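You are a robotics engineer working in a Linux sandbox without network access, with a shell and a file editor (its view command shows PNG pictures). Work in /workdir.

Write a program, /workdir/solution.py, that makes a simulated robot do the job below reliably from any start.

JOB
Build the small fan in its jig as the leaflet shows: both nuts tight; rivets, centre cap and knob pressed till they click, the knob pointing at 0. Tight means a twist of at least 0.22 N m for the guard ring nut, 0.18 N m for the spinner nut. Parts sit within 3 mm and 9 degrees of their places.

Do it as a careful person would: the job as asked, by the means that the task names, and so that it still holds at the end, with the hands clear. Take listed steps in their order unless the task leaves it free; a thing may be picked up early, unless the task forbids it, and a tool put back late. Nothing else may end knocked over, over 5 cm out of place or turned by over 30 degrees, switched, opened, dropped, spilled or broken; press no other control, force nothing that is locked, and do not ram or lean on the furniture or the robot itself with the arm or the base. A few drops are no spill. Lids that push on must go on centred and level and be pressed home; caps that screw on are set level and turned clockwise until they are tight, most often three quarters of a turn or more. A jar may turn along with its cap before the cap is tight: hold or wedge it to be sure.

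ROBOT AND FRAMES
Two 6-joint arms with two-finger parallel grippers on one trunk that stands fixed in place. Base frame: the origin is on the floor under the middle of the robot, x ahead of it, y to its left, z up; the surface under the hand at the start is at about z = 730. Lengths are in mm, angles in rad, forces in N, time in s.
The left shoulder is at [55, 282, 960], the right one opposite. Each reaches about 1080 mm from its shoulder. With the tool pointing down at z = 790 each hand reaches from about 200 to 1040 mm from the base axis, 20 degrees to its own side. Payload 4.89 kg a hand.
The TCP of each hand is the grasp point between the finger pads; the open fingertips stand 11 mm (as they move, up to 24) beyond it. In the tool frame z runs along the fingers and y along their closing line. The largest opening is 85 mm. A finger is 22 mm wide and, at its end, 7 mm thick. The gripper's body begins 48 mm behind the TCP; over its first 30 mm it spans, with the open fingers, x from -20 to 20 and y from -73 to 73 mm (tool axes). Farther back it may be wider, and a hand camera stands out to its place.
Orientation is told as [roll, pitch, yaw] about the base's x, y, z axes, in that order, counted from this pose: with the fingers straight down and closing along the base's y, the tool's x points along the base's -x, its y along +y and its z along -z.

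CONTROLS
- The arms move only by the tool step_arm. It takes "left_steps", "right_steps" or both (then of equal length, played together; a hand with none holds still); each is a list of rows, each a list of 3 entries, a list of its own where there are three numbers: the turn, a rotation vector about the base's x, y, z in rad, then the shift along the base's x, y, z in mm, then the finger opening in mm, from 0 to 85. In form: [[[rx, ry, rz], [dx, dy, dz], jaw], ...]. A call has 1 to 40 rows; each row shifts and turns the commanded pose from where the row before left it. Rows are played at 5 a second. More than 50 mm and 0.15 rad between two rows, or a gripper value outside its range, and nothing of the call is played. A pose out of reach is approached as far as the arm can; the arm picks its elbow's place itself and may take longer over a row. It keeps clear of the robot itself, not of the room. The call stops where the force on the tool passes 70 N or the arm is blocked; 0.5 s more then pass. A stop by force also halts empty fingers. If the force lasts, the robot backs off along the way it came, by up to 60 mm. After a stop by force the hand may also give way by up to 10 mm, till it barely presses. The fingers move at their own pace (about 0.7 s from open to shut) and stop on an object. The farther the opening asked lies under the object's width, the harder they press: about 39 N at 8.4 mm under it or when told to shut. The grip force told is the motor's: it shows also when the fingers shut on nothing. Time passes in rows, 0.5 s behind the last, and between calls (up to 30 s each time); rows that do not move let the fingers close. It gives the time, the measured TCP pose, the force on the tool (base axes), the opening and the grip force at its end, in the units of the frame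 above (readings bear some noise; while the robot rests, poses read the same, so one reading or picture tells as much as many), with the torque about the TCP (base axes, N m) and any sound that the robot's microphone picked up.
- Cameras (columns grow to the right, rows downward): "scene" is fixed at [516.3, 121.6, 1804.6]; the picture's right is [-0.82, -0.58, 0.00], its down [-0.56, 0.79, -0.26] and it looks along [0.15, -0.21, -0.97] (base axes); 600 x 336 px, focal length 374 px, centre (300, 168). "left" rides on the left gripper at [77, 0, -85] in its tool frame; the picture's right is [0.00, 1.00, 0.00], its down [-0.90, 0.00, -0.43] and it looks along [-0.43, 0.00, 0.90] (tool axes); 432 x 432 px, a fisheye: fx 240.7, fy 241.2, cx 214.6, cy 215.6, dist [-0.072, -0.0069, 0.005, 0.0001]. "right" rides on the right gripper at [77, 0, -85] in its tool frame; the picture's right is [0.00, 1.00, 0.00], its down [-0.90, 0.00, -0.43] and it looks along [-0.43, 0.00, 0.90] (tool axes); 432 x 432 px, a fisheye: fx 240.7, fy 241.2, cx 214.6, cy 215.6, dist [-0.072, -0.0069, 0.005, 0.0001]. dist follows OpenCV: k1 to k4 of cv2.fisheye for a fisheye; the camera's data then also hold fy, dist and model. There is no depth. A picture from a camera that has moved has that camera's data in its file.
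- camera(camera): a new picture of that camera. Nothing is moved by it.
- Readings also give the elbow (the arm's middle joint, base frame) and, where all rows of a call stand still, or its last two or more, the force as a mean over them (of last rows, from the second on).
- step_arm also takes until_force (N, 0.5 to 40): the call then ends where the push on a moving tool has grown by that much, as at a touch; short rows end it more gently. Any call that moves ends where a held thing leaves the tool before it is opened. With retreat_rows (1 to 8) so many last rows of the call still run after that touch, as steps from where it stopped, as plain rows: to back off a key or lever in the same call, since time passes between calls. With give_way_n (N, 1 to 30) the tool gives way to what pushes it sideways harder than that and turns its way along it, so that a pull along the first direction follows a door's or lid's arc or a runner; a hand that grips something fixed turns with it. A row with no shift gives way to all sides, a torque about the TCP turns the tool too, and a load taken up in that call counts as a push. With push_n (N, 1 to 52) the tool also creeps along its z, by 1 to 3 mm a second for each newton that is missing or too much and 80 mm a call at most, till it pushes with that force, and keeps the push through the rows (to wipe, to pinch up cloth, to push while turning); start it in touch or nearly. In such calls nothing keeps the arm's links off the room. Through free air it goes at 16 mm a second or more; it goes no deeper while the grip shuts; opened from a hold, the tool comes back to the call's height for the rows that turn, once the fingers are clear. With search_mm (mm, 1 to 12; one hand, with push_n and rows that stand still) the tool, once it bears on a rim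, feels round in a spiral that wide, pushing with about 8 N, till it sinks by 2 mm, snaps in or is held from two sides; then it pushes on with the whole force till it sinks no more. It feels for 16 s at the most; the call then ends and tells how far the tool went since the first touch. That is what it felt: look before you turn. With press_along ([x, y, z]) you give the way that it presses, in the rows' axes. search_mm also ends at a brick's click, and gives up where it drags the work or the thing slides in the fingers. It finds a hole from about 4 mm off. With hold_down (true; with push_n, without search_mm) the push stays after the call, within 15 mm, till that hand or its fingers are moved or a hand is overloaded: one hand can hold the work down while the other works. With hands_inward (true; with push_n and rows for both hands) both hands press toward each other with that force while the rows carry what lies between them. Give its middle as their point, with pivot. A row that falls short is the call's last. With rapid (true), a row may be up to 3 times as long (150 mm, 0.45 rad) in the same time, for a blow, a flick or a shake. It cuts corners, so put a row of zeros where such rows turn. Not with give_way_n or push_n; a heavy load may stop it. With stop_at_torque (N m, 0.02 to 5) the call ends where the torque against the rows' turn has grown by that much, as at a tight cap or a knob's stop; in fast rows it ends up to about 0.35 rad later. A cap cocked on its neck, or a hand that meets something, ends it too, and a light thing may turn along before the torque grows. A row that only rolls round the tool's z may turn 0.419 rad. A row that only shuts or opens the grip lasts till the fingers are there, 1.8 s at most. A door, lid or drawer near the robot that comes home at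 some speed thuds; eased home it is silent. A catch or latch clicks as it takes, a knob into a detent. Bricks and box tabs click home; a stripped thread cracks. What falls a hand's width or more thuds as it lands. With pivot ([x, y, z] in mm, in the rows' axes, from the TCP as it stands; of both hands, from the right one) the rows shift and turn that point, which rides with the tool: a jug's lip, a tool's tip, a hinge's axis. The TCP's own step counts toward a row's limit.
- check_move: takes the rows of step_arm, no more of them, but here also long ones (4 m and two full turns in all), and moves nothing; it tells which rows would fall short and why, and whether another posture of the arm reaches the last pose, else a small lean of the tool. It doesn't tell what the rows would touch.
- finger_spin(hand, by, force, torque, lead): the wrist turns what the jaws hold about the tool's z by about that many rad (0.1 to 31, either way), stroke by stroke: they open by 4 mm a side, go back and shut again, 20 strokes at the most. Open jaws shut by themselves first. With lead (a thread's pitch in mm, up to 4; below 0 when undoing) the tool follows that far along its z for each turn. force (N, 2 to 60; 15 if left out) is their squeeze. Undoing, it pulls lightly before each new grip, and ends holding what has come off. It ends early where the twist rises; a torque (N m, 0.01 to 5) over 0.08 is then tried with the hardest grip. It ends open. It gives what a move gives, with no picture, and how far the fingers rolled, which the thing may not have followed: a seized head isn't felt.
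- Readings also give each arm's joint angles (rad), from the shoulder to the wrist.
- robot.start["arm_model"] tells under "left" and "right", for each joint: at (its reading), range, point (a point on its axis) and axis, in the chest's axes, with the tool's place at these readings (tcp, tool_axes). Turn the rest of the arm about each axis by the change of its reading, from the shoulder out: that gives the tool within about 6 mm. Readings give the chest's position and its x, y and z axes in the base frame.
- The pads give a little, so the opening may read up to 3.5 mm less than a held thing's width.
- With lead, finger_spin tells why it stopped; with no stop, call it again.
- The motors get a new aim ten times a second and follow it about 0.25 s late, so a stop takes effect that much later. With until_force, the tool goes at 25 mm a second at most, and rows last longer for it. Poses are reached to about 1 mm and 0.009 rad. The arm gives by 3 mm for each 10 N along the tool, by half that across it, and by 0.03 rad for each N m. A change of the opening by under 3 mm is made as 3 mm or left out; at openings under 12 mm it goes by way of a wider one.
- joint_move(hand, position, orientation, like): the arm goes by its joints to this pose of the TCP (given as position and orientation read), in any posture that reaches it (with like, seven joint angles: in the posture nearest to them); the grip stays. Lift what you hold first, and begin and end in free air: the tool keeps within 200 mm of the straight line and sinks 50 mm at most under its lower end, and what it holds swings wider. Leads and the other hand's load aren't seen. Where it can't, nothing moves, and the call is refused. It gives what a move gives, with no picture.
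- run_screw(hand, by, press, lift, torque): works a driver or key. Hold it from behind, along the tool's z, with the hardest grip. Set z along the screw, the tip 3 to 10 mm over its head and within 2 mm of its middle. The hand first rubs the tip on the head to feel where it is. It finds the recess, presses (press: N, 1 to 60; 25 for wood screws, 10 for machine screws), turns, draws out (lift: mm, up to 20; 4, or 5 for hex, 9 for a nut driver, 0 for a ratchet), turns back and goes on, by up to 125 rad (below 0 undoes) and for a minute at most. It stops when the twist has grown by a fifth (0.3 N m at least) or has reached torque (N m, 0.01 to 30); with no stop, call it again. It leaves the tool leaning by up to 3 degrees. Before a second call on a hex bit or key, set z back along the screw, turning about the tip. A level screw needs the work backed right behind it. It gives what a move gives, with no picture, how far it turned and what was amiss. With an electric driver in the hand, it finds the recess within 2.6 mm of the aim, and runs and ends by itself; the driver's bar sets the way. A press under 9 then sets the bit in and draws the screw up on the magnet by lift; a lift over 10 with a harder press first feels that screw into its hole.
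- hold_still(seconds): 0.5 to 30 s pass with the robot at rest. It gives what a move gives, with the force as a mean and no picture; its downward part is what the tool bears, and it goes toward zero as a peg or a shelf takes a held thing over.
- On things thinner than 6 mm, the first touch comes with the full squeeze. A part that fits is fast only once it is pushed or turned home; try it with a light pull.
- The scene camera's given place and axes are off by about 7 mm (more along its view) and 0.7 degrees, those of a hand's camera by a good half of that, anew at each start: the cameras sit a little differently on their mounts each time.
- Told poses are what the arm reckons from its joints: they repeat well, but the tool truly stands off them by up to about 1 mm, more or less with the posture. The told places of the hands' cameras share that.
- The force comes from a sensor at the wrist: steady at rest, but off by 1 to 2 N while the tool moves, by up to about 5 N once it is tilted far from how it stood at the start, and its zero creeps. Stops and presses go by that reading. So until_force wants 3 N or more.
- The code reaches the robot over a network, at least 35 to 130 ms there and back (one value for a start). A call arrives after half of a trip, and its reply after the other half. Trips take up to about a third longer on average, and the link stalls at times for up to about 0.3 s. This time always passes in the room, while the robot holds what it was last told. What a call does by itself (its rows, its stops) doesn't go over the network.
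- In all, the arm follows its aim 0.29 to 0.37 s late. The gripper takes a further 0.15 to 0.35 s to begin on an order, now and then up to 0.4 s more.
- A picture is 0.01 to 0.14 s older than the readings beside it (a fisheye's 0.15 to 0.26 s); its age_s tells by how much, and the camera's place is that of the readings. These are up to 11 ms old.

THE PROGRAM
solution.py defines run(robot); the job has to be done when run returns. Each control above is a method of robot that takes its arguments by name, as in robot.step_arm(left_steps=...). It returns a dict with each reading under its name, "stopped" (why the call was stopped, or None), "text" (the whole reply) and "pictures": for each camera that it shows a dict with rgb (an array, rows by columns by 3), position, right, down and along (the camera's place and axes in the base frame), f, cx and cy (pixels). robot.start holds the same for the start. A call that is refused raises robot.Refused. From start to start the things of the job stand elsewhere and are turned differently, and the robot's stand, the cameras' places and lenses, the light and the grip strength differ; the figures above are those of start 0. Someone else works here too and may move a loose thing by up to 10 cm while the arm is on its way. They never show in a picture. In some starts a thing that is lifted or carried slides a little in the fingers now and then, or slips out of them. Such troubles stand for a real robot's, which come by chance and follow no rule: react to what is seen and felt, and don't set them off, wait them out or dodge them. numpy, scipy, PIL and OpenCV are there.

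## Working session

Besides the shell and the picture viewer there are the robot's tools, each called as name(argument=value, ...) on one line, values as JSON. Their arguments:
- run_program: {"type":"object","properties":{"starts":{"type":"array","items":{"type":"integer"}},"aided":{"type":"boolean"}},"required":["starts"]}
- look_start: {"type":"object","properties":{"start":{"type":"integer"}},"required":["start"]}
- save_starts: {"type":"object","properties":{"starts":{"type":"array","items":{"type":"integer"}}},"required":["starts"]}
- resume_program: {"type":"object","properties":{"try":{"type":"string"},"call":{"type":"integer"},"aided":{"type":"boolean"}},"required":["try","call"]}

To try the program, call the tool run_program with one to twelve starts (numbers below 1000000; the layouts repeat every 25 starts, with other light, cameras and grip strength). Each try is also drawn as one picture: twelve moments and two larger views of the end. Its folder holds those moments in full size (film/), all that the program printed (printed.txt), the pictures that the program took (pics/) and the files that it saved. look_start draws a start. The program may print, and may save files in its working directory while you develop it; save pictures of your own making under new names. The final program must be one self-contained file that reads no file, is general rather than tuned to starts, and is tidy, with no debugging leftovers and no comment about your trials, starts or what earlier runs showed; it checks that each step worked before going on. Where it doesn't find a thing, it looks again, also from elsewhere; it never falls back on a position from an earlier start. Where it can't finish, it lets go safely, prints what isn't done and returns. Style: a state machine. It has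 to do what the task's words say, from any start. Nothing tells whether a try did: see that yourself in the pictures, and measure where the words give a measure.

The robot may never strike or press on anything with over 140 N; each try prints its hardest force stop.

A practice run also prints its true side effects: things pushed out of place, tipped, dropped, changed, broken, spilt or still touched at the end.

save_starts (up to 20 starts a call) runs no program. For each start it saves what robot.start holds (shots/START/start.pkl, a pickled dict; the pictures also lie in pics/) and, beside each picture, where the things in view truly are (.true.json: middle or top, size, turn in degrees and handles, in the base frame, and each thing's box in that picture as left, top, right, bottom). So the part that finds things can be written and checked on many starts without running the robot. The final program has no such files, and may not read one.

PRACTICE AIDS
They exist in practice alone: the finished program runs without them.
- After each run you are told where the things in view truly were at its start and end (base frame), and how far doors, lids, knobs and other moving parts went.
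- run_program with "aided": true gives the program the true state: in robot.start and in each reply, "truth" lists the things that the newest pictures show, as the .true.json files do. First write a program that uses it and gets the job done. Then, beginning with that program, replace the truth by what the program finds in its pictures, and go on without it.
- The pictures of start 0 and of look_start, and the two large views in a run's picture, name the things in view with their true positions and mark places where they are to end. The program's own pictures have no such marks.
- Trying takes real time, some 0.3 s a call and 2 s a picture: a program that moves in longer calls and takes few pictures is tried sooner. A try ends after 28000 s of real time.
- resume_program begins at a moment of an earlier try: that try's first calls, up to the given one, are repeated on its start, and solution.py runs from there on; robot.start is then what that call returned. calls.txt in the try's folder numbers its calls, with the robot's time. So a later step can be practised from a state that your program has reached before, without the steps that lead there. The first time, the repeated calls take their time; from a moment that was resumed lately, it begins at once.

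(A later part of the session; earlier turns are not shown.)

```bash
cd /workdir && cat src/e_parts.py | head -c 29000
```

```text
# ---------------------------------------------------------------- the parts

# tool: the tool's pose in the part's frame.  builds: whether the grasp serves to build the part in, and
# not just to move it.  short: how far above its seat the part may be let go.  slack: how much further the
# fingers may shut if the part turns square to them.
Grasp = namedtuple("Grasp", "cost tool width builds short slack", defaults=(True, 0.0, 0.0))
# Where fingers can close on a part in any attitude: the point between them and their closing line.
Nip = namedtuple("Nip", "cost point across width slack", defaults=(0.0,))


def pinch(point, yaw, lean, width, side=0.0):
    """The tool's pose with the point on the line of its fingertips, that far to the camera's side."""
    return tool_pose(point, yaw, lean) @ pose([-side, 0, -fingertip(width)])


class Part:
    """A round part that is held by its sides.  Its frame lies in the middle of its underside."""

    folds = 0            # it looks the same after each of so many turns; 0 for any turn
    grip_yaws = (0.0,)   # the turns of the tool with which it is gripped, but for those of its folds
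    most_lean = 0.3      # how far the tool may lean as it is built in
    offset = np.zeros(3)  # from half its height to the middle of its bulk
    give = (8, 8, 0.6, 0.02, 0.02, 0.3)  # how far it may lie from a guess
    viewing = 150.0      # how far the camera keeps from it for a close look
    hollow = 0.0         # the radius of the round hole in its underside
    play = 0.06          # how far it may turn about the tool's axis as the fingers shut
    overturns = True     # whether it can come to lie upside down
    stays_on_side = True
    fallen_colour = None  # the feature that sets it off wherever it may fall, if that is not its colour

    def __init__(self, name, colour, radius, height, width, lowest):
        self.name, self.colour, self.radius, self.height = name, colour, radius, height
        self.width, self.lowest = width, lowest
        self.middle, self.sole = UP * height / 2 + self.offset, radius - 0.5
        self.tint = (self.fallen_colour or colour) + "ness"

    def outline(self, eye):
        return drum(self.colour, self.radius - 0.2, 0, self.height, eye) + self.crown(self.radius - 0.3, eye)

    def crown(self, radius, eye):
        """The stretch of its top's rim, or from below its underside's, that is seen against its own side."""
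        rim = circle("any", UP * self.height, radius, 36) if eye[2] > 0 else circle("any", 0, self.sole, 36)
        return [subset(rim, (np.sum(rim.outward * unit(eye - rim.points), 1) > 0.12)
                       & (abs(eye[2] - self.height / 2) > self.height))]

    def marks(self, eye):
        """The edges that tell how it is turned."""
        return []

    def shape(self, eye):
        return self.outline(eye) + self.marks(eye)

    def underside_marks(self):
        return [circle("dark", 0, self.hollow, int(20 + self.hollow))] if self.hollow else []

    def any_outline(self, eye):
        """The outline from any side and against any background."""
        return recoloured(self.outline(eye), "any") if self.fallen_colour == "black" else self.outline(eye)

    def silhouette(self, eye):
        """The edges of the patch of colour that it makes."""
        return self.any_outline(eye)

    def any_side(self, eye):
        """With it, the marks that tell its top from its underside."""
        steep = unit(eye - self.middle)[2]
        marks = self.marks(eye) if steep > 0.4 else self.underside_marks() if steep < -0.4 else []
        return self.any_outline(eye) + marks

    def pattern(self, mean):
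        """How much a spot looks like it; mean(feature, inner, outer, z) is that of a ring around the spot."""
        return mean("greenness", 0, 21, self.height) - mean("greenness", 29, 34, self.height / 2)

    def plane(self):
        """The height at which the pattern is looked for."""
        return self.height

    def body(self):
        """Points that span it."""
        rim = heading(np.arange(12) * np.pi / 6) * self.radius
        return np.vstack([rim, rim + UP * self.height])

    def solids(self):
        """Sets of points that span what cannot be seen through, the largest first."""
        return [self.body()]

    def heart(self):
        """The middle of its largest patch of colour."""
        return self.middle

    def skin(self):
        """Points all over it."""
        rim = heading(np.arange(36) * np.pi / 18) * self.width / 2
        return np.vstack([rim + UP * z for z in np.linspace(0, self.height, 4)])

    def stack(self, P):
        """The room that it takes, as upright rings."""
        centre = apply(P, self.middle)
        radius = self.radius + self.height / 2 * np.sin(tilt_of(P))
        return [(*centre[:2], 0, radius, apply(P, self.body())[:, 2].max())]

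    def turns(self, P):
        count = self.folds or 24
        return [P @ pose(yaw=2 * np.pi * k / count) for k in range(count)]

    def attitudes(self, count=160, yaws=(0.0,)):
        """Rotations spread over all the ways in which it may come to rest after a fall."""
        return [Rotation.from_euler("zyz", [yaw, tilt, 2.4 * k]).as_matrix()
                for k, tilt in enumerate(np.arccos(np.linspace(1, -1, count))) for yaw in yaws]

    def grasps(self, P):
        return [Grasp(abs(lean) + 0.3 * min(1.0, abs(lean) / self.most_lean),
                      pinch(UP * (self.lowest + (11 - abs(20 * lean)) * np.sin(abs(lean))), yaw, lean, self.width,
                            20 * lean), self.width, abs(lean) <= self.most_lean)
                for lean in (0.0, 0.02, 0.045, 0.1, -0.1, 0.2, -0.2, 0.3, -0.3) for yaw in self.grip_yaws]

    def nips(self):
        lines = heading(np.arange(12) * np.pi / 6)
        return ([Nip(0.0, self.middle, line, self.width) for line in heading(np.arange(12) * np.pi / 12)]
                + [Nip(0.5, self.middle + line * (self.width / 2 - 6), UP, self.height) for line in lines])

    def lies(self):
        """The ways to let go of it on the board, so that it falls upright or stays on its side: cost, and its up."""
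        lies, body, ways = [(0.0, UP)], self.body(), heading(np.arange(24) * np.pi / 12)
        for tilt, way in product(np.arange(0.3, 1.5, 0.08), ways):
            up, downhill = way * np.sin(tilt) + UP * np.cos(tilt), way * np.cos(tilt) - UP * np.sin(tilt)
            lever = self.middle - body[np.argmin(body @ up)]
            overhang = np.arctan2(lever @ downhill, lever @ up)
            lies += [(tilt + 0.2 + 4 * max(0.0, 0.3 - overhang), up)] * int(overhang > 0.08)
        return lies + [(2.5, way) for way in ways] * self.stays_on_side

    def rests(self, floor, P):
        """The poses in which it may be set down on the floor (a level pose) when it now lies at P."""
        return [floor @ pose(yaw=yaw_of(P))]

    def settled(self, P):
        """How it lies after it has been set down at P."""
        return P

    def seated(self, P):
        """How it lies after it has been let go in its seat."""
        return P

    def guesses(self, cell, spot):
        """How it may lie, seen at the spot: flat, or sloping from the board's edge down to the table."""
        x, y, _ = apply(inverse(cell.jig), spot)
        around = heading(np.arange(180) * np.pi / 90)
        borne = on_board(x + self.radius * around[:, 0], y + self.radius * around[:, 1])
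        beyond = self.radius * np.cos(np.pi * borne.mean())
        poses = [cell.in_jig([x, y, floor]) for floor, likely in (
            (BOARD_TOP, beyond < 2.2), (0.0, beyond > self.radius - 3)) if likely]
        if beyond > 0.3 and borne.any():
            slope = 0.4
            for _ in range(6):
                overhang = self.radius + (beyond - self.height / 2 * np.sin(slope)) / np.cos(slope)
                slope = np.arcsin(min(0.7, BOARD_TOP / overhang))
            middle = pose([x, y, self.radius * np.sin(slope) + self.height / 2 * np.cos(slope)],
                          turn(unit(np.cross(around[borne].sum(0), UP)) * slope))
            poses.append(cell.jig @ middle @ pose(-self.middle))
        return poses


class RingNut(Part):
    most_lean = 0.05
    overturns = False
    fallen_colour = "black"

    def outline(self, eye):
        bore = [circle(self.colour, UP * self.height * (eye[2] > 0), 12.6, 32, inward=True)]
        return drum(self.colour, self.radius, 0, self.height, eye, 32) + bore * int(abs(unit(eye)[2]) > 0.3)

    def shape(self, eye):
        return recoloured(self.outline(eye), "any")

    def silhouette(self, eye):
        return drum(self.tint, self.radius, 0, self.height, eye, 32)

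    def pattern(self, mean):
        darker = np.clip((mean("light", 14, 19, 14) - mean("light", 0, 9, 14)) / 0.35, 0, 1)
        filled = mean("greyness", 0, 5, 7) * (1 - darker)
        return mean("greyness", 14, 19, 14) - np.maximum(filled, mean("greyness", 27, 32, 7))

    def skin(self):
        return np.vstack([super().skin(), super().skin() * [0.6, 0.6, 1]])

    def nips(self):
        return super().nips() + [Nip(0.8, line * 16.0 + UP * z, line, 11.0)
                                 for line in heading(np.arange(12) * np.pi / 6) for z in (2.0, 12.0)]


class Hub(Part):
    folds = 3
    grip_yaws = np.arange(8) * np.pi / 12

    def marks(self, eye):
        z = self.height
        slot = polygon("dark", [(19, 5.25, z), (10.3, 5.25, z), (10.3, -5.25, z), (19, -5.25, z)], 2.5, False)
        return repeated(slot, 3) + self.bore(z)

    def underside_marks(self):
        return self.bore(0.0)

    def bore(self, z):
        return repeated([segment("dark", (4.4, -6, z), (4.4, 6, z), (1, 0, 0), 6)], 3)

    def pattern(self, mean):
        return super().pattern(mean) * np.clip((mean("light", 20, 23, 18) - mean("light", 0, 18, 18)) / 0.1, 0, 1)


class Cap(Part):
    hollow = 21.3

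    def outline(self, eye):
        return drum("green", 24.3, 0, self.height - 2.0, eye) + self.crown(23.0, eye)

    def pattern(self, mean):
        holes = mean("light", 19, 22, 16) - mean("light", 0, 18, 16)
        return super().pattern(mean) * np.clip(2 - holes / 0.05, 0, 1)


class Spinner(Part):
    most_lean = 0.05
    hollow = 2.5
    stays_on_side = False

    def outline(self, eye):
        return (beside(drum("grey", self.radius, 0, 2.5, eye), eye, 16.0, 2.5, self.height)
                + beside(drum("grey", 15.7, 2.5, self.height, eye, 36), eye, self.radius + 0.5, 0, 2.5)
                + self.crown(13.6, eye) * int(eye[2] > 0))

    def any_outline(self, eye):
        rim = circle("any", UP * 19.5, 15.3, 36)
        sight = rim.points - eye
        before_flange = np.linalg.norm(rim.points + sight * 17 / abs(sight[:, 2:]) - UP * 2.5, axis=1) < 19
        return self.outline(eye) + [subset(rim, before_flange & (np.sum(rim.outward * sight, 1) > 0))]

    def pattern(self, mean):
        whiteness = np.clip(2 + (mean("light", 0, 13, 21) - mean("light", 27, 32, 3)) / 0.2, 0, 1)
        solid = np.minimum(mean("greyness", 0, 8, 14), mean("greyness", 15, 19, 3))
        return whiteness * solid - mean("greyness", 27, 32, 3)

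    def plane(self):
        return 8.0

    def body(self):
        rim = heading(np.arange(12) * np.pi / 6)
        return np.vstack([rim * self.radius, rim * self.width / 2 + UP * self.height])

    def skin(self):
        return np.vstack([super().skin(), heading(np.arange(36) * np.pi / 18) * self.radius + UP * 1.5])

    def nips(self):
        return [Nip(cost, UP * z, line, width) for cost, z, width in ((0.0, 13.0, self.width), (0.3, 2.0, 42.0))
                for line in heading(np.arange(12) * np.pi / 12)]


class Knob(Part):
    folds = 1
    grip_yaws = (np.arange(8) + 0.5) * np.pi / 4
    hollow = 3.0
    play = 0.01
    fallen_colour = "black"

    def outline(self, eye):
        return drum("grey", 15.0, 0, self.height - 1.5, eye, 40) + self.crown(13.6, eye)

    def silhouette(self, eye):
        return drum(self.tint, 15.0, 0, self.height - 1.5, eye, 40)

    def marks(self, eye):
        return polygon("light", [(-1.3, -4.3, self.height), (13, 0, self.height), (-1.3, 4.3, self.height)], 1.5)

    def pattern(self, mean):
        return mean("greyness", 0, 12, 16) - mean("greyness", 19, 24, 8)


class Guard(Part):
    """The basket and the grille: each has a rim with four tabs."""

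    folds = 4
    grip_yaws = np.arange(6) * np.pi / 12
    viewing = 240.0
    give = (16, 16, 3, 0.03, 0.03, 0.3)
    tab_reach, hole_circle = 132.0, 120.6
    overturns = False
    fallen_colour = "grey"

    def tabs(self):
        return heading(POST_ANGLES) * self.hole_circle

    def body(self):
        rings = [heading(np.arange(24) * np.pi / 12) * radius + UP * z for radius, z in self.underside]
        return np.vstack([*rings, heading(POST_ANGLES) * self.tab_reach + UP * self.tab_floor])

    def solids(self):
        rim = [[heading(angle + side) * radius + UP * z for side in (0, np.pi / 12) for radius in (107, 110)
                for z in (self.underside[-1][1], self.profile[-1][2])] for angle in np.arange(24) * np.pi / 12]
        return [spanned((0, 0, *self.profile[0][1:])), *np.array(rim),
                *(spanned((x, y, self.tab_radius, self.tab_top)) for x, y, _ in self.tabs())]

    def heart(self):
        return UP * self.profile[0][2]

    def stack(self, P):
        base = P[2, 3] + self.radius * np.sin(tilt_of(P))
        return ([(*P[:2, 3], inner, outer, base + top) for inner, outer, top in self.profile]
                + [(*tab[:2], 0, self.tab_radius, base + self.tab_top) for tab in apply(P, self.tabs())])

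    def border(self, eye):
        """The edges that stay in sight when more is built on it."""
        return self.rim(eye) + self.tab_edges()

    def tab_outlines(self, colour, half, z):
        corners = [(self.radius + 3, -half, z), (self.tab_reach, -half, z), (self.tab_reach, half, z),
                   (self.radius + 3, half, z)]
        edges = [*polygon(colour, corners, 5, False),
                 circle("any", np.array([self.hole_circle, 0, self.tab_floor]), 3.3, 8, inward=True)]
        R = turn(UP * np.pi / 4)
        return repeated([Edge(edge.feature, *(part @ R.T for part in edge[1:])) for edge in edges], 4)

    def nips(self):
        return []

    def guesses(self, cell, spot):
        return [pose([*spot[:2], cell.jig[2, 3] + BOARD_TOP])]


class Basket(Guard):
    play = 0.01
    rim_height, tab_floor, tab_top, tab_radius = 44.0, 44.0, 50.0, 18.0
    underside = ((43, 0), (80, 10), (110, 33))
    profile = ((0, 46, 3), (46, 58, 6), (58, 68, 9), (68, 77, 12), (77, 85, 16), (85, 92, 21), (92, 98, 27),
               (98, 110, 45))

    def outline(self, eye):
        return self.rim(eye) + [circle("any", UP * 3, 13.0, 20, inward=True), circle("grey", UP * 3, 43.0, 24)]

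    def rim(self, eye):
        rim = circle("grey", UP * 45, self.radius, 60)
        return [subset(rim, np.sum(rim.outward * (eye - rim.points), 1) < 0)]

    def tab_edges(self):
        return self.tab_outlines("grey", 13.0, 47.0)

    def marks(self, eye):
        return self.tab_edges() + repeated([circle("any", np.array([30.5, 0, 3]), 3.0, 6, inward=True)], 4)

    def pattern(self, mean):
        return mean("greyness", 17, 40, 3) - np.maximum(mean("greyness", 0, 8, 2), mean("greyness", 70, 100, 15))

    def plane(self):
        return 3.0

    def grasps(self, P):
        return [Grasp(abs(lean) + abs(angle), pinch(heading(angle) * 108 + UP * 35, angle + flip, lean, 3.0), 3.0)
                for lean in (0.0, 0.15, -0.15) for angle in (0.0, np.pi / 12, -np.pi / 12)
                for flip in (np.pi / 2, -np.pi / 2)]


class Grille(Guard):
    rim_height, tab_floor, tab_top, tab_radius = 5.0, 3.0, 3.0, 14.0
    underside = ((110, 0),)
    profile = ((0, 21, 43), (21, 80, 26), (80, 97, 21), (97, 104, 15), (104, 110, 9))

    def outline(self, eye):
        return self.rim(eye) + [circle("any", UP * self.height, 20.0, 24)]

    def rim(self, eye):
        return drum("green", self.radius, 0, 8.5, eye, 72)

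    def tab_edges(self):
        return self.tab_outlines("green", 8.8, 2.0)

    def marks(self, eye):
        return self.tab_edges()

    def pattern(self, mean):
        return 1.5 * (mean("greenness", 104, 110, 6) - mean("greenness", 115, 121, 6))

    def plane(self):
        return 6.0


class Blade(Part):
    """Its frame lies under the middle of its foot, with x along the rib."""

    folds = 1
    offset = np.array([53.0, 0.0, -2.5])
    viewing = 140.0
    play = 0.01
    stays_on_side = False
    across, normal = np.array([0.0, 0.96, 0.28]), np.array([0.0, -0.28, 0.96])     # of its plate

    def plate(self):
        half = np.array([28.0, 28.4, 31.3, 31.9, 29.5, 27.4, 26.8, 27.9])
        points = [53, 0, 0] + heading(np.radians(np.arange(-140, 141, 20))) * np.r_[half[:0:-1], half][:, None]
        return points + UP * (4.5 + 0.29 * points[:, 1:2])

    def foot(self, eye):
        """The foot's top with the root of the rib, and those upright edges that stand against the background."""
        z = self.height
        corners = [(4, 1.4, z), (4, 5, z), (-4, 5, z), (-4, -5, z), (4, -5, z), (4, -1.4, z)]
        edges = polygon("any", corners, 1.2, False)
        edges += [segment("any", (5, s * 1.4, z), (14, s * 1.4, z), (0, s, 0), 5) for s in (-1, 1)]
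        if eye[0] < -20 and abs(eye[1]) < 15:
            edges += [segment("lime", (-4, s * 5, 3), (-4, s * 5, z), (0, s, 0), 4) for s in (-1, 1)]
        return edges

    def outline(self, eye):
        return self.foot(eye) + polygon("green", self.plate(), 4, False)

    def any_outline(self, eye):
        above = (eye - self.middle) @ self.normal > 0
        rib = (block("any", (8, -1.4, 4.7), (45, 1.4, self.height), eye, 2.0) if above
               else [segment("any", (12, 0, 3.5), (48, 0, 3.5), (0, 1, 0), 18)])
        foot = block("green", (-4, -5, 0), (4, 5, self.height), eye, 1.5)
        plate = np.vstack([(17, -6, 2.8), self.plate(), (17, 6, 6.2)])
        return rib + foot + polygon("green", plate, 4, False)

    def pattern(self, mean):
        return mean("greenness", 0, 24, 5) - mean("greenness", 35, 40, 5)

    def plane(self):
        return 13.0

    def root(self):
        """Points that span the foot and the root of the rib."""
        return np.array([(x, s * y, z) for x, y in ((-4, 5), (4, 5), (25, 2)) for s in (-1, 1)
                         for z in (0, self.height)])

    def body(self):
        return np.vstack([self.plate(), self.root()])

    def solids(self):
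        return [self.plate(), self.root()]

    def skin(self):
        rim = np.vstack([(17, -6, 2.8), self.plate(), (17, 6, 6.2)])
        plate = [rim + share * (self.middle - rim) for share in (0, 0.15, 0.3, 0.5, 0.75)]
        rib = [(x, 0, z) for x in np.arange(4, 46, 4) for z in (4, 9, self.height)]
        return np.vstack([*plate, (rim[1:] + rim[:-1]) / 2, rib, self.root()[:8]])

    def stack(self, P):
        top = apply(P, self.body())[:, 2].max()
        return [(*apply(P, [x, 0, 8])[:2], 0, radius, top) for x, radius in ((0, 7), (14, 8), (32, 19), (53, 30))]

    def nips(self):
        """By its rib or its foot, also somewhat askew; across its plate; by the faces of its plate."""
        nips = []
        for roll in (0.0, 0.3, -0.3, 0.55, -0.55):
            line, cost = turn([roll, 0, 0])[:, 1], 1.5 * abs(roll)
            span = np.ptp(self.root()[:8] @ line)
            nips += [Nip(cost, np.array([x, 0, 13.5]), line, self.width) for x in (12, 21, 32)]
            nips += [Nip(0.6 * cost + 0.2, UP * 7.25, line, span, span - 10.0)]
        for yaw, roll in product((0.0, 0.4, -0.4, 0.8, -0.8), (0.0, 0.25, -0.25)):
            line = unit(self.across * np.cos(yaw) + [np.sin(yaw), 0, 0] + self.normal * roll)
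            reaches = (self.plate() - self.middle) @ line
            nips += [Nip(0.9 + 0.3 * abs(yaw) + abs(roll), self.middle + line * (reaches.max() + reaches.min()) / 2,
                         line, np.ptp(reaches))]
        return nips + [Nip(0.5, self.middle + (x, 0, 0) + y * self.across, self.normal, 2.0)
                       for x, y in ((18, 0), (12, 16), (12, -16), (0, 19), (0, -19))]

    def grasps(self, P):
        return [Grasp(abs(lean), pinch([23, 0, self.lowest + 7 * np.sin(abs(lean))], yaw, lean, self.width),
                      self.width, yaw == 0) for yaw in (0, np.pi) for lean in (0.0, 0.08, 0.16, 0.24)]

    def attitudes(self):
        return super().attitudes(70, np.arange(20) * np.pi / 10)

    def rests(self, floor, P):
        return [self.lying(floor, yaw) for yaw in (0.0, 0.7, -0.7, 1.4, -1.4)]

    def lying(self, floor, yaw):
        """The blade on its foot and the low edge of its plate, with its middle over the floor's origin."""
        return floor @ pose(UP * 4.3, yaw=yaw) @ pose(axes=turn([-0.22, 0.025, 0])) @ pose(-self.middle)

    def seated(self, P):
        return P @ pose(axes=turn([0, 0.08, 0]))

    def guesses(self, cell, spot):
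        held = [cell.in_jig(place) for place in HOLDERS]
        near = [P for P in held if np.linalg.norm((apply(P, self.middle) - spot)[:2]) < 14]
        floor = pose([*spot[:2], cell.jig[2, 3] + BOARD_TOP])
        return near or [self.lying(floor, yaw) for yaw in np.arange(0, 2 * np.pi, 0.12)]


class Rivet(Part):
    """Its frame lies at the tip of its shank, with z toward the head."""

    offset = UP * 5.0
    give = (8, 8, 0.7, 0.04, 0.04, 0.3)
    viewing = 135.0
    play = 0.02

    def outline(self, eye):
        shank = (flanks("black", (2.8, 4.5), (2.8, 12), eye, 1.1) + flanks("black", (1.5, 1.2), (2.8, 4.5), eye, 1.1)
                 + drum("black", 1.3, 0.9, 1.2, eye, 8)[1:2])
        return beside(drum("black", 7.0, 12, 24, eye, 28), eye, 3.2, 0, 12) + beside(shank, eye, 7.6, 11.5, 24.5)

    def pattern(self, mean):
        darker = np.clip((mean("black", 0, 5, 17) - mean("black", 13, 18, 17)) / 0.8, 0, 1)
        return darker * np.clip(2 * mean("greyness", 0, 5, 17), 0, 1)

    def plane(self):
        return 9.0

    def body(self):
        rim = heading(np.arange(8) * np.pi / 4)
        return np.vstack([rim * radius + UP * z for radius, z in ((2, 0), (7, 12), (7, 24))])

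    def stack(self, P):
        head, shank = apply(P, [UP * 18, UP * 5])
        lying = np.sin(tilt_of(P))
        return [(*head[:2], 0, 7 + 2 * lying, head[2] + 7), (*shank[:2], 0, 3 + 2 * lying, shank[2] + 5)]

    def guesses(self, cell, spot):
        x, y, z = apply(inverse(cell.jig), spot)
        poses = [P for P in cell.sockets() if np.linalg.norm(apply(P, self.middle) - spot) < 17]
        if z > RAISED:
            return poses
        belly = np.array([(2.8, 0, 2), (2.8, 0, 6), (2.8, 0, 10), (7, 0, 15), (7, 0, 21),
                          *((0, y, z) for y in (-7, 7) for z in (12, 24))])
        around = apply(cell.jig, [(x + dx, y + dy, 0) for dx in (-5, 5) for dy in (-5, 5)])
        for floor in set(np.round(np.clip(cell.ground(around, ()) - cell.jig[2, 3], 0, RACK_TOP), 1)):
            if floor < RACK_TOP:
                poses.append(self.lying(cell.in_jig([x, y, floor]), np.pi))
            for yaw in np.arange(24) * np.pi / 12:
                for tilt in (1.59, 1.75, 1.9, 2.05, 2.2):
                    P = self.lying(cell.in_jig([x, y, floor], yaw), tilt)
                    if np.all(apply(P, belly)[:, 2] > cell.ground(apply(P, belly), (), -2.5) - 1.0):
                        poses.append(P)
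                        break
        return poses

    def lying(self, floor, tilt):
        """The rivet with its head on the floor, its belly (x) down and its shank toward the floor's -x."""
        return floor @ pose(UP * 7 * (np.sin(tilt) - np.cos(tilt)), turn([0, tilt, 0])) @ pose(-self.middle)

    def nips(self):
        return [Nip(0.0, UP * 18.0, line, self.width) for line in heading(np.arange(12) * np.pi / 12)]

    def lies(self):
        return [(abs(tilt - 1.59), way * np.sin(tilt) + UP * np.cos(tilt))
                for tilt in (0.6, 1.1, 1.59, 2.0) for way in heading(np.arange(24) * np.pi / 12)]

    def rests(self, floor, P):
        tilt = 2.05 if tilt_of(P) > 2.6 else 1.59
        return [self.lying(floor @ pose(yaw=yaw), tilt) for yaw in np.arange(8) * np.pi / 4] + [floor]

    def settled(self, P):
        floor = apply(P, self.middle) - UP * 7 * (np.sin(tilt_of(P)) - np.cos(tilt_of(P)))
        return self.lying(pose(floor, yaw=np.arctan2(P[1, 2], P[0, 2])), 1.59)

    def turns(self, P):
        if 0.5 < tilt_of(P) < 2.6:
            return [P @ pose(yaw=np.arctan2(-P[2, 1], -P[2, 0]))]
        return super().turns(P)

    def grasps(self, P):
        tilt, head = tilt_of(P), self.width
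        if tilt <= 0.5:
            leans = ((0, 0), (0, 4), (0, -4), (0.15, 4), (0.3, 6), (0.4, 7), (0.5, 7), (0.6, 7), (-0.3, -6))
            return [Grasp(abs(lean) + 0.02 * abs(side),
                          pinch(UP * (self.lowest + (11 - abs(side)) * np.sin(abs(lean))), 0, lean, head, side),
                          head, True, 2.5) for lean, side in leans]
        if tilt >= 2.6:
            return [Grasp(abs(lean), pinch(UP * (22 - 18 * abs(lean)), yaw, np.pi + lean, head, side), head, False)
                    for side in (6.5, -6.5) for yaw in (0, np.pi) for lean in (0, 0.1, -0.1)]
        return self.crosswise(tilt)

    def crosswise(self, tilt):
        """Grasps from above on a lying rivet; the one that leaves its head to the other hand serves to build."""
        # Each way: its cost, the gripped place on the axis, the pads' offset from it, their turn, the width.
        ways = [(0.3 + 0.02 * abs(off), 18.0, [off, 0], 0, self.width) for off in (0, -5, 5, 9, 12)]
        ways += [(0.9, 8.0, [off, 0], 0, 5.6) for off in (-8.5, -12)]
        ways += [(0.7 + 0.03 * abs(off), 12.4, [0, off], np.pi / 2, 23.2) for off in (0, 6, -6, 8, -8) if tilt < 1.72]
        ways = [(cost + 2 * abs(skew), z, off, yaw + flip + skew, width)
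                for cost, z, off, yaw, width in ways for flip in (0, np.pi) for skew in (0, 0.22, -0.22)]
        leans = ([0, 0, 0], [0.1, 0, 0], [-0.1, 0, 0], [0, 0.1, 0], [0, -0.1, 0])
        return [Grasp(cost + 0.12 * (4.8 - depth) + 3 * np.linalg.norm(lean),
                      pose(UP * z, turn([0, -tilt, 0]) @ turn(lean)) @ pinch([*off, -depth], yaw, 0, width),
                      width, cost == 0 and tilt < 1.72)
                for cost, z, off, yaw, width in [(0, 8.0, [-8.5, 0], np.pi, 5.6), *ways]
                for depth in (4.8, 2.5) for lean in leans]


BASKET = Basket("basket", "grey", 109.3, 50.0, 3.0, 35.0)
RING_NUT = RingNut("guard ring nut", "grey", 21.2, 14.0, 42.5, 5.0)
HUB = Hub("hub", "green", 24.5, 18.0, 49.0, 6.0)
BLADE = Blade("blade", "green", 30.0, 14.5, 2.8, 9.6)
SPINNER = Spinner("spinner nut", "grey", 21.0, 21.0, 31.0, 7.0)
GRILLE = Grille("grille", "green", 109.3, 43.0, 40.0, 31.0)
RIVET = Rivet("rivet", "black", 7.0, 24.0, 14.0, 16.0)
CAP = Cap("centre cap", "green", 24.5, 16.0, 49.0, 4.0)
KNOB = Knob("knob", "grey", 16.0, 16.0, 29.5, 4.0)
```

```bash
cd /workdir && cat src/e_parts.py | tail -c +29001; cat src/f_find.py
```

```text
# ---------------------------------------------------------------- finding the parts

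# A part that has tumbled may lie any way up, or lean on something.
Found = namedtuple("Found", "part pose trust tumbled", defaults=(False,))
LEAST_TRUST, GUESS, SURE = 0.4, 0.45, 2.0


def is_guess(found):
    """Whether only a patch of colour has been seen of it."""
    return found.tumbled and found.trust <= GUESS


def spots(cell, view, part):
    """The places in the view that look like the part, best first."""
    size, reach = (1.5 if part is RIVET else 2.0 if part.radius < 50 else 3.0), min(part.radius, 40.0)
    names = ("greyness", "greenness", "light", "black")
    centre = [*(view.eye + view.camera[:3, 2] * 120)[:2], cell.jig[2, 3] + BOARD_TOP + part.plane()]
    half = (0.8 if part is RIVET else 1.0) * (view.eye[2] - centre[2]) + part.radius
    maps, seen, points = view.plan(pose(centre), min(360.0, half), size, names)
    x, y, _ = np.moveaxis(apply(inverse(cell.jig), points), -1, 0)

    def mean(name, inner, outer, _):
        ring = outer / size, inner / size - (inner == 0)
        known = seen & ((x > TABLE_FRONT) | (inner < reach))
        return disc_mean(maps[names.index(name)] * known, *ring) / np.maximum(disc_mean(known, *ring), 0.2)

    in_sight = disc_mean(seen, part.radius / size) > (0.5 if isinstance(part, Guard) else 0.85)
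    score = part.pattern(mean) * in_sight * (x > TABLE_FRONT - 12) * (x < 170) * (np.abs(y) < -WALL_Y - 30)
    return [points[k] for k in peaks(score, 1.5 * reach / size, 0.25, 8 if part is RIVET else 4)]


def likeness(view, part, P):
    """How well the colours in and around the part, at that pose, are those of its pattern."""
    def mean(name, inner, outer, z):
        radii = np.sqrt(np.linspace(inner ** 2, outer ** 2, 7)[1::2])
        ring = (radii[:, None, None] * heading(np.arange(30) * np.pi / 15)).reshape(-1, 3)
        centre = part.middle * [1, 1, 0] + UP * z
        points = apply(P, centre) + ring if part is RIVET else apply(P, centre + ring)
        pixels = view.project(points)
        seen = view.shows(pixels)
        return view.sample(name, pixels[seen]).mean() if seen.any() else 0.0

    return float(np.clip(part.pattern(mean) / 0.55, 0, 1))


def best_turn(views, part, P, span, marks=None):
    """The pose turned about its own axis, by up to the span either way, so that its marks are borne out best."""
    turns = [P @ pose(yaw=yaw) for yaw in np.arange(-span, span, min(0.07, 2.0 / part.radius))]
    return max(turns, key=lambda T: sum(
        view.best_offset(T, joined((marks or part.marks)(apply(inverse(T), view.eye))), 0)[1] for view in views))


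def locate(views, part, guesses, search):
    """The part's pose that the views bear out best, starting from the guesses."""
    def promise(P):
        return sum(view.best_offset(P, joined(part.outline(apply(inverse(P), view.eye))), search, 2.0)[1]
                   for view in views)

    def explains(found):
        points = sum(len(edge.points) for view in views
                     for edge in part.outline(apply(inverse(found.pose), view.eye)))
        return (found.trust - 0.3) * points

    give, fits = part.give, []
    for guess in sorted(guesses, key=promise, reverse=True)[:3]:
        about = pose(apply(guess, part.middle))
        P, share = fit(views, part.outline, guess, give, (5, 4, 3, 2, 1.5), search, about)
        if part.marks(views[0].eye):
            P = best_turn(views, part, P, np.pi / part.folds)
            P, share = fit(views, part.shape, P, give, (3, 2, 1.5), about=pose(apply(P, part.middle)))
        fits.append(Found(part, P, share * np.mean([likeness(view, part, P) for view in views])))
    return max(fits, key=explains, default=Found(part, pose(), 0.0))


def best_fit(*fits):
    return max(fits, key=lambda result: result[1])


def fit_turning(views, part, shape, guess, give, span, **options):
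    """Like fit, but with a scan of the turns within the span: the few marks of a guard are easily missed."""
    P, share = fit(views, shape, guess, give, **options)
    if not isinstance(part, Guard):
        return P, share
    return best_fit((P, share), fit(views, shape, best_turn(views, part, P, span), give, **options))


def colouring(views, part, P):
    """How well the colour is the part's (0 to 1), at those points inside it that the views show."""
    inside, colours = apply(P, 0.25 * part.heart() + 0.75 * part.solids()[0]), []
    for view in views:
        pixels = view.project(inside)
        colours += [*view.sample(part.tint, pixels[view.shows(pixels)])]
    return sum(colours) / max(len(colours), 10)


def judged(views, part, P, share, tumbled=False):
    """The part at that pose, trusted by the share of its edges that is borne out and by its colour."""
    return Found(part, P, share * min(1.15, 1.4 * colouring(views, part, P)), tumbled)


def fit_near(views, part, guess, give, search):
    """The part as found by a fit that starts at the guess, or by one that first scans around it."""
    return judged(views, part, *best_fit(*(fit(views, part.shape, guess, give, (4, 3, 2, 1.5), pixels)
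                                           for pixels in (0, search))))


def in_hand(view, part, shape, held):
    """How the part sits in the fingers: its pose in the tool frame."""
    pads, give = view.tool @ pose([0, 0, fingertip(view.opening) - 5]), (1.0, 0.5, 0.4, 0.01, 0.012, part.play)
    P, share = fit_turning([view], part, shape, view.tool @ held, give, 0.15, about=pads)
    if share < 0.4 and isinstance(part, Guard):
        P, share = best_fit((P, share), *(fit_turning([view], part, shape, raised(view.tool @ held, -slid), give,
                                                      0.15, about=pads) for slid in (3.0, 6.0, 9.0)))
    return inverse(view.tool) @ P if share > 0.3 else held


def centre_of(found):
    return apply(found.pose, found.part.middle)


def coincide(found, other):
    reach = max(9.0, 0.7 * min(found.part.radius, other.part.radius))
    return np.linalg.norm(centre_of(found) - centre_of(other)) < reach


def distinct(candidates, least):
    """The most trusted of the candidates, such that no two take the same room."""
    kept = []
    for found in sorted(candidates, key=lambda found: -found.trust):
        if found.trust > least and all(np.linalg.norm((centre_of(found) - centre_of(other))[:2])
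                                       > 0.7 * (found.part.radius + other.part.radius) for other in kept):
            kept.append(found)
    return kept


def things_in(cell, view, parts):
    """The parts of these kinds that lie loose in the view."""
    return [locate([view], part, part.guesses(cell, spot), 6) for part in parts for spot in spots(cell, view, part)]


# ---------------------------------------------------------------- finding a part that has tumbled

def hoop(views, part, near):
    """The pose of a guard, at any tilt near that point, that suits the views best: a search that narrows."""
    chance, around = np.random.default_rng(0), heading(np.arange(32) * np.pi / 16)
    tries = np.r_[near, 0, 0, 0] + chance.normal(size=(50000, 6)) * [70, 70, 60, 0.45, 0.45, 0]
    for blur in (11.0, 9.0, 7.0, 5.0, 3.5, 2.5, 2.0):
        rim = around * (part.radius - 1.5), around * (part.radius + 2 * blur)
        heart = around[::4] * 0.8 * part.profile[0][1] + part.heart() - UP * part.rim_height
        inner, outer, heart = (tries[:, None, :3] + points @ turn(-tries[:, 3:]) for points in (*rim, heart))
        score = 0.0
        for view in views:
            size = (1 + round(blur * view.focal[0] / np.linalg.norm(near - view.eye)),) * 2
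            band = cv2.blur(cv2.dilate(view.features[part.colour + "ness"] * view.free, np.ones(size)), size)
            solid = cv2.blur(cv2.erode(view.features[part.tint] * view.free, np.ones((3, 3))), size)
            score += np.mean(view.read(band, inner) * view.read((1 - band) * view.free, outer), 1)
            score += 0.3 * np.mean(view.read(solid, heart), 1)
        best = tries[np.argsort(score)[-300:]]
        tries = np.repeat(best, 25, 0) + chance.normal(size=(7500, 6)) * blur * [0.5, 0.5, 0.7, 0.006, 0.006, 0]
    return pose(best[-1, :3], turn(best[-1, 3:])) @ pose(-UP * part.rim_height)


def strays(cell, view, part):
    """The places, nearest first, at which the view shows a patch of the part's colour that nothing known explains."""
    view, table = cell.unexplained(view, part), cell.jig[2, 3]
    (colour,), seen, points = view.plan(pose([*view.eye[:2], table + 15]), 280, 2.0, [part.tint])
    x, y, _ = np.moveaxis(apply(inverse(cell.jig), points), -1, 0)
    colour *= seen & (x > TABLE_FRONT) & (x < 170) & (np.abs(y) < -WALL_Y - 30)
    solid = cv2.morphologyEx(colour, cv2.MORPH_OPEN, np.ones((4, 4), np.uint8))
    rays = [np.linspace(view.eye, points[k], 80) for k in peaks(disc_mean(solid, min(part.radius, 24) / 2), 22, 0.3)]
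    return [ray[np.argmax(ray[:, 2] < np.maximum(cell.ground(ray, cell.rings()) + 8, table + 16))] for ray in rays]


def blob(cell, views, part, near):
    """The place near that one at which the views agree best on a patch of the part's colour."""
    steps = np.arange(-60, 61, 4.0)
    places = np.stack(np.meshgrid(steps, steps, np.arange(-130, 81, 5.0)), -1).reshape(-1, 3)
    score = np.exp(-np.sum((places / [120, 120, 400]) ** 2, 1)) * (places[:, 2] > cell.jig[2, 3] - near[2])
    for view in (cell.unexplained(view, part) for view in views):
        radius = min(part.radius, 24) * view.focal[0] / np.linalg.norm(near - view.eye)
        solid = cv2.morphologyEx(view.features[part.tint] * view.free, cv2.MORPH_OPEN, np.ones((5, 5), np.uint8))
        score *= 0.05 + view.read(disc_mean(solid, radius), near + places)
    return near + places[np.argmax(score)]


def evidence(cell, views, found):
    """The edge points that the views bear out, less those that they do not; sinking in or floating counts against."""
    part, P, total = found.part, found.pose, 0.0
    for view in views:
        for edge in joined(part.any_side(apply(inverse(P), view.eye))):
            pixels, _, good, seen = view.seek(P, edge, 1.5)
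            good &= np.linalg.norm(pixels - view.project(apply(P, edge.points)), axis=1) < 1.2
            total += np.sum(good) - np.sum(seen & ~good)
    points = apply(P, part.body())
    sunk = np.max(cell.floor(points) - points[:, 2])
    afloat = np.min(points[:, 2] - cell.ground(points, [ring for other in cell.loose + cell.built
                                                        if not coincide(found, other)
                                                        for ring in other.part.stack(other.pose)], 3.0))
    return total / len(views) - 6 * max(0.0, sunk - 2.5) - 2 * np.clip(afloat - 2.5, 0, 10)


def locate_tumbled(cell, views, part, spot):
    """The pose of a part that lies with its heart near the spot, any way up."""
    def promise(P):
        return sum(view.best_offset(P, joined(part.silhouette(apply(inverse(P), view.eye))), 16, 4.0)[1]
                   for view in views)

    def refit(shape, P, give, reaches, search=0):
        return judged(views, part, *fit(views, shape, P, give, reaches, search, pose(apply(P, part.middle))), True)

    guesses = sorted((pose(spot, R) @ pose(-part.heart()) for R in part.attitudes()), key=promise)[-12:]
    rough = sorted((refit(part.silhouette, P, (15, 15, 15, 0.2, 0.2, 0.2), (7, 5, 4, 3), 16) for P in guesses),
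                   key=lambda found: found.trust)[-4:]
    flip = pose(part.middle, turn([np.pi, 0, 0])) @ pose(-part.middle)
    poses = [P for found in rough for P in (found.pose, found.pose @ flip) if part.overturns or P[2, 2] > 0]
    if part.marks(views[0].eye):
        poses = [best_turn(views, part, P, np.pi / part.folds, part.any_side) for P in poses]
    fits = [refit(part.any_side, P, (4, 4, 4, 0.1, 0.1, 0.1), (4, 3, 2, 1.5)) for P in poses]
    return max(fits, key=lambda found: evidence(cell, views, found))


def locate_guard(views, part, near):
    """The pose of a guard that lies near that point at any tilt."""
    P = hoop(views, part, near)
    P, _ = fit(views, part.outline, P, (6, 6, 6, 0.06, 0.06, 0.01), (5, 4, 3), about=pose(apply(P, part.middle)))
    P = best_turn(views, part, P, np.pi / part.folds)
    return judged(views, part, *fit(views, part.shape, P, (3, 3, 3, 0.03, 0.03, 0.1), (3, 2, 1.5)), True)


def reconsider(cell, views, usual, spot):
    """The part as it was found in one of its usual poses, unless the views speak for another."""
    def attempt(place):
        unhidden = [cell.down_to(view, place[2]) for view in views]
        return locate_tumbled(cell, unhidden, part, place), unhidden

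    part = usual.part
    attempts = [attempt(spot)]
    if attempts[0][0].trust < 0.6:       # it may lie on top of what was thought to hide it
        attempts.append(attempt(spot + UP * 15))
    other, views = max(attempts, key=lambda result: result[0].trust)
    if tilt_of(other.pose) < 0.5 and not cell.is_raised(other):
        again = locate(views, part, part.guesses(cell, centre_of(other)), 6)
        usual = max(usual, again, key=lambda found: found.trust)
    alike = (np.linalg.norm(centre_of(usual) - centre_of(other)) < 3.5
             and usual.pose[:3, 2] @ other.pose[:3, 2] > np.cos(0.25))
    better = not alike and evidence(cell, views, other) > evidence(cell, views, usual) + 4
    return other if other.trust > LEAST_TRUST and (better or usual.trust <= LEAST_TRUST) else usual
```

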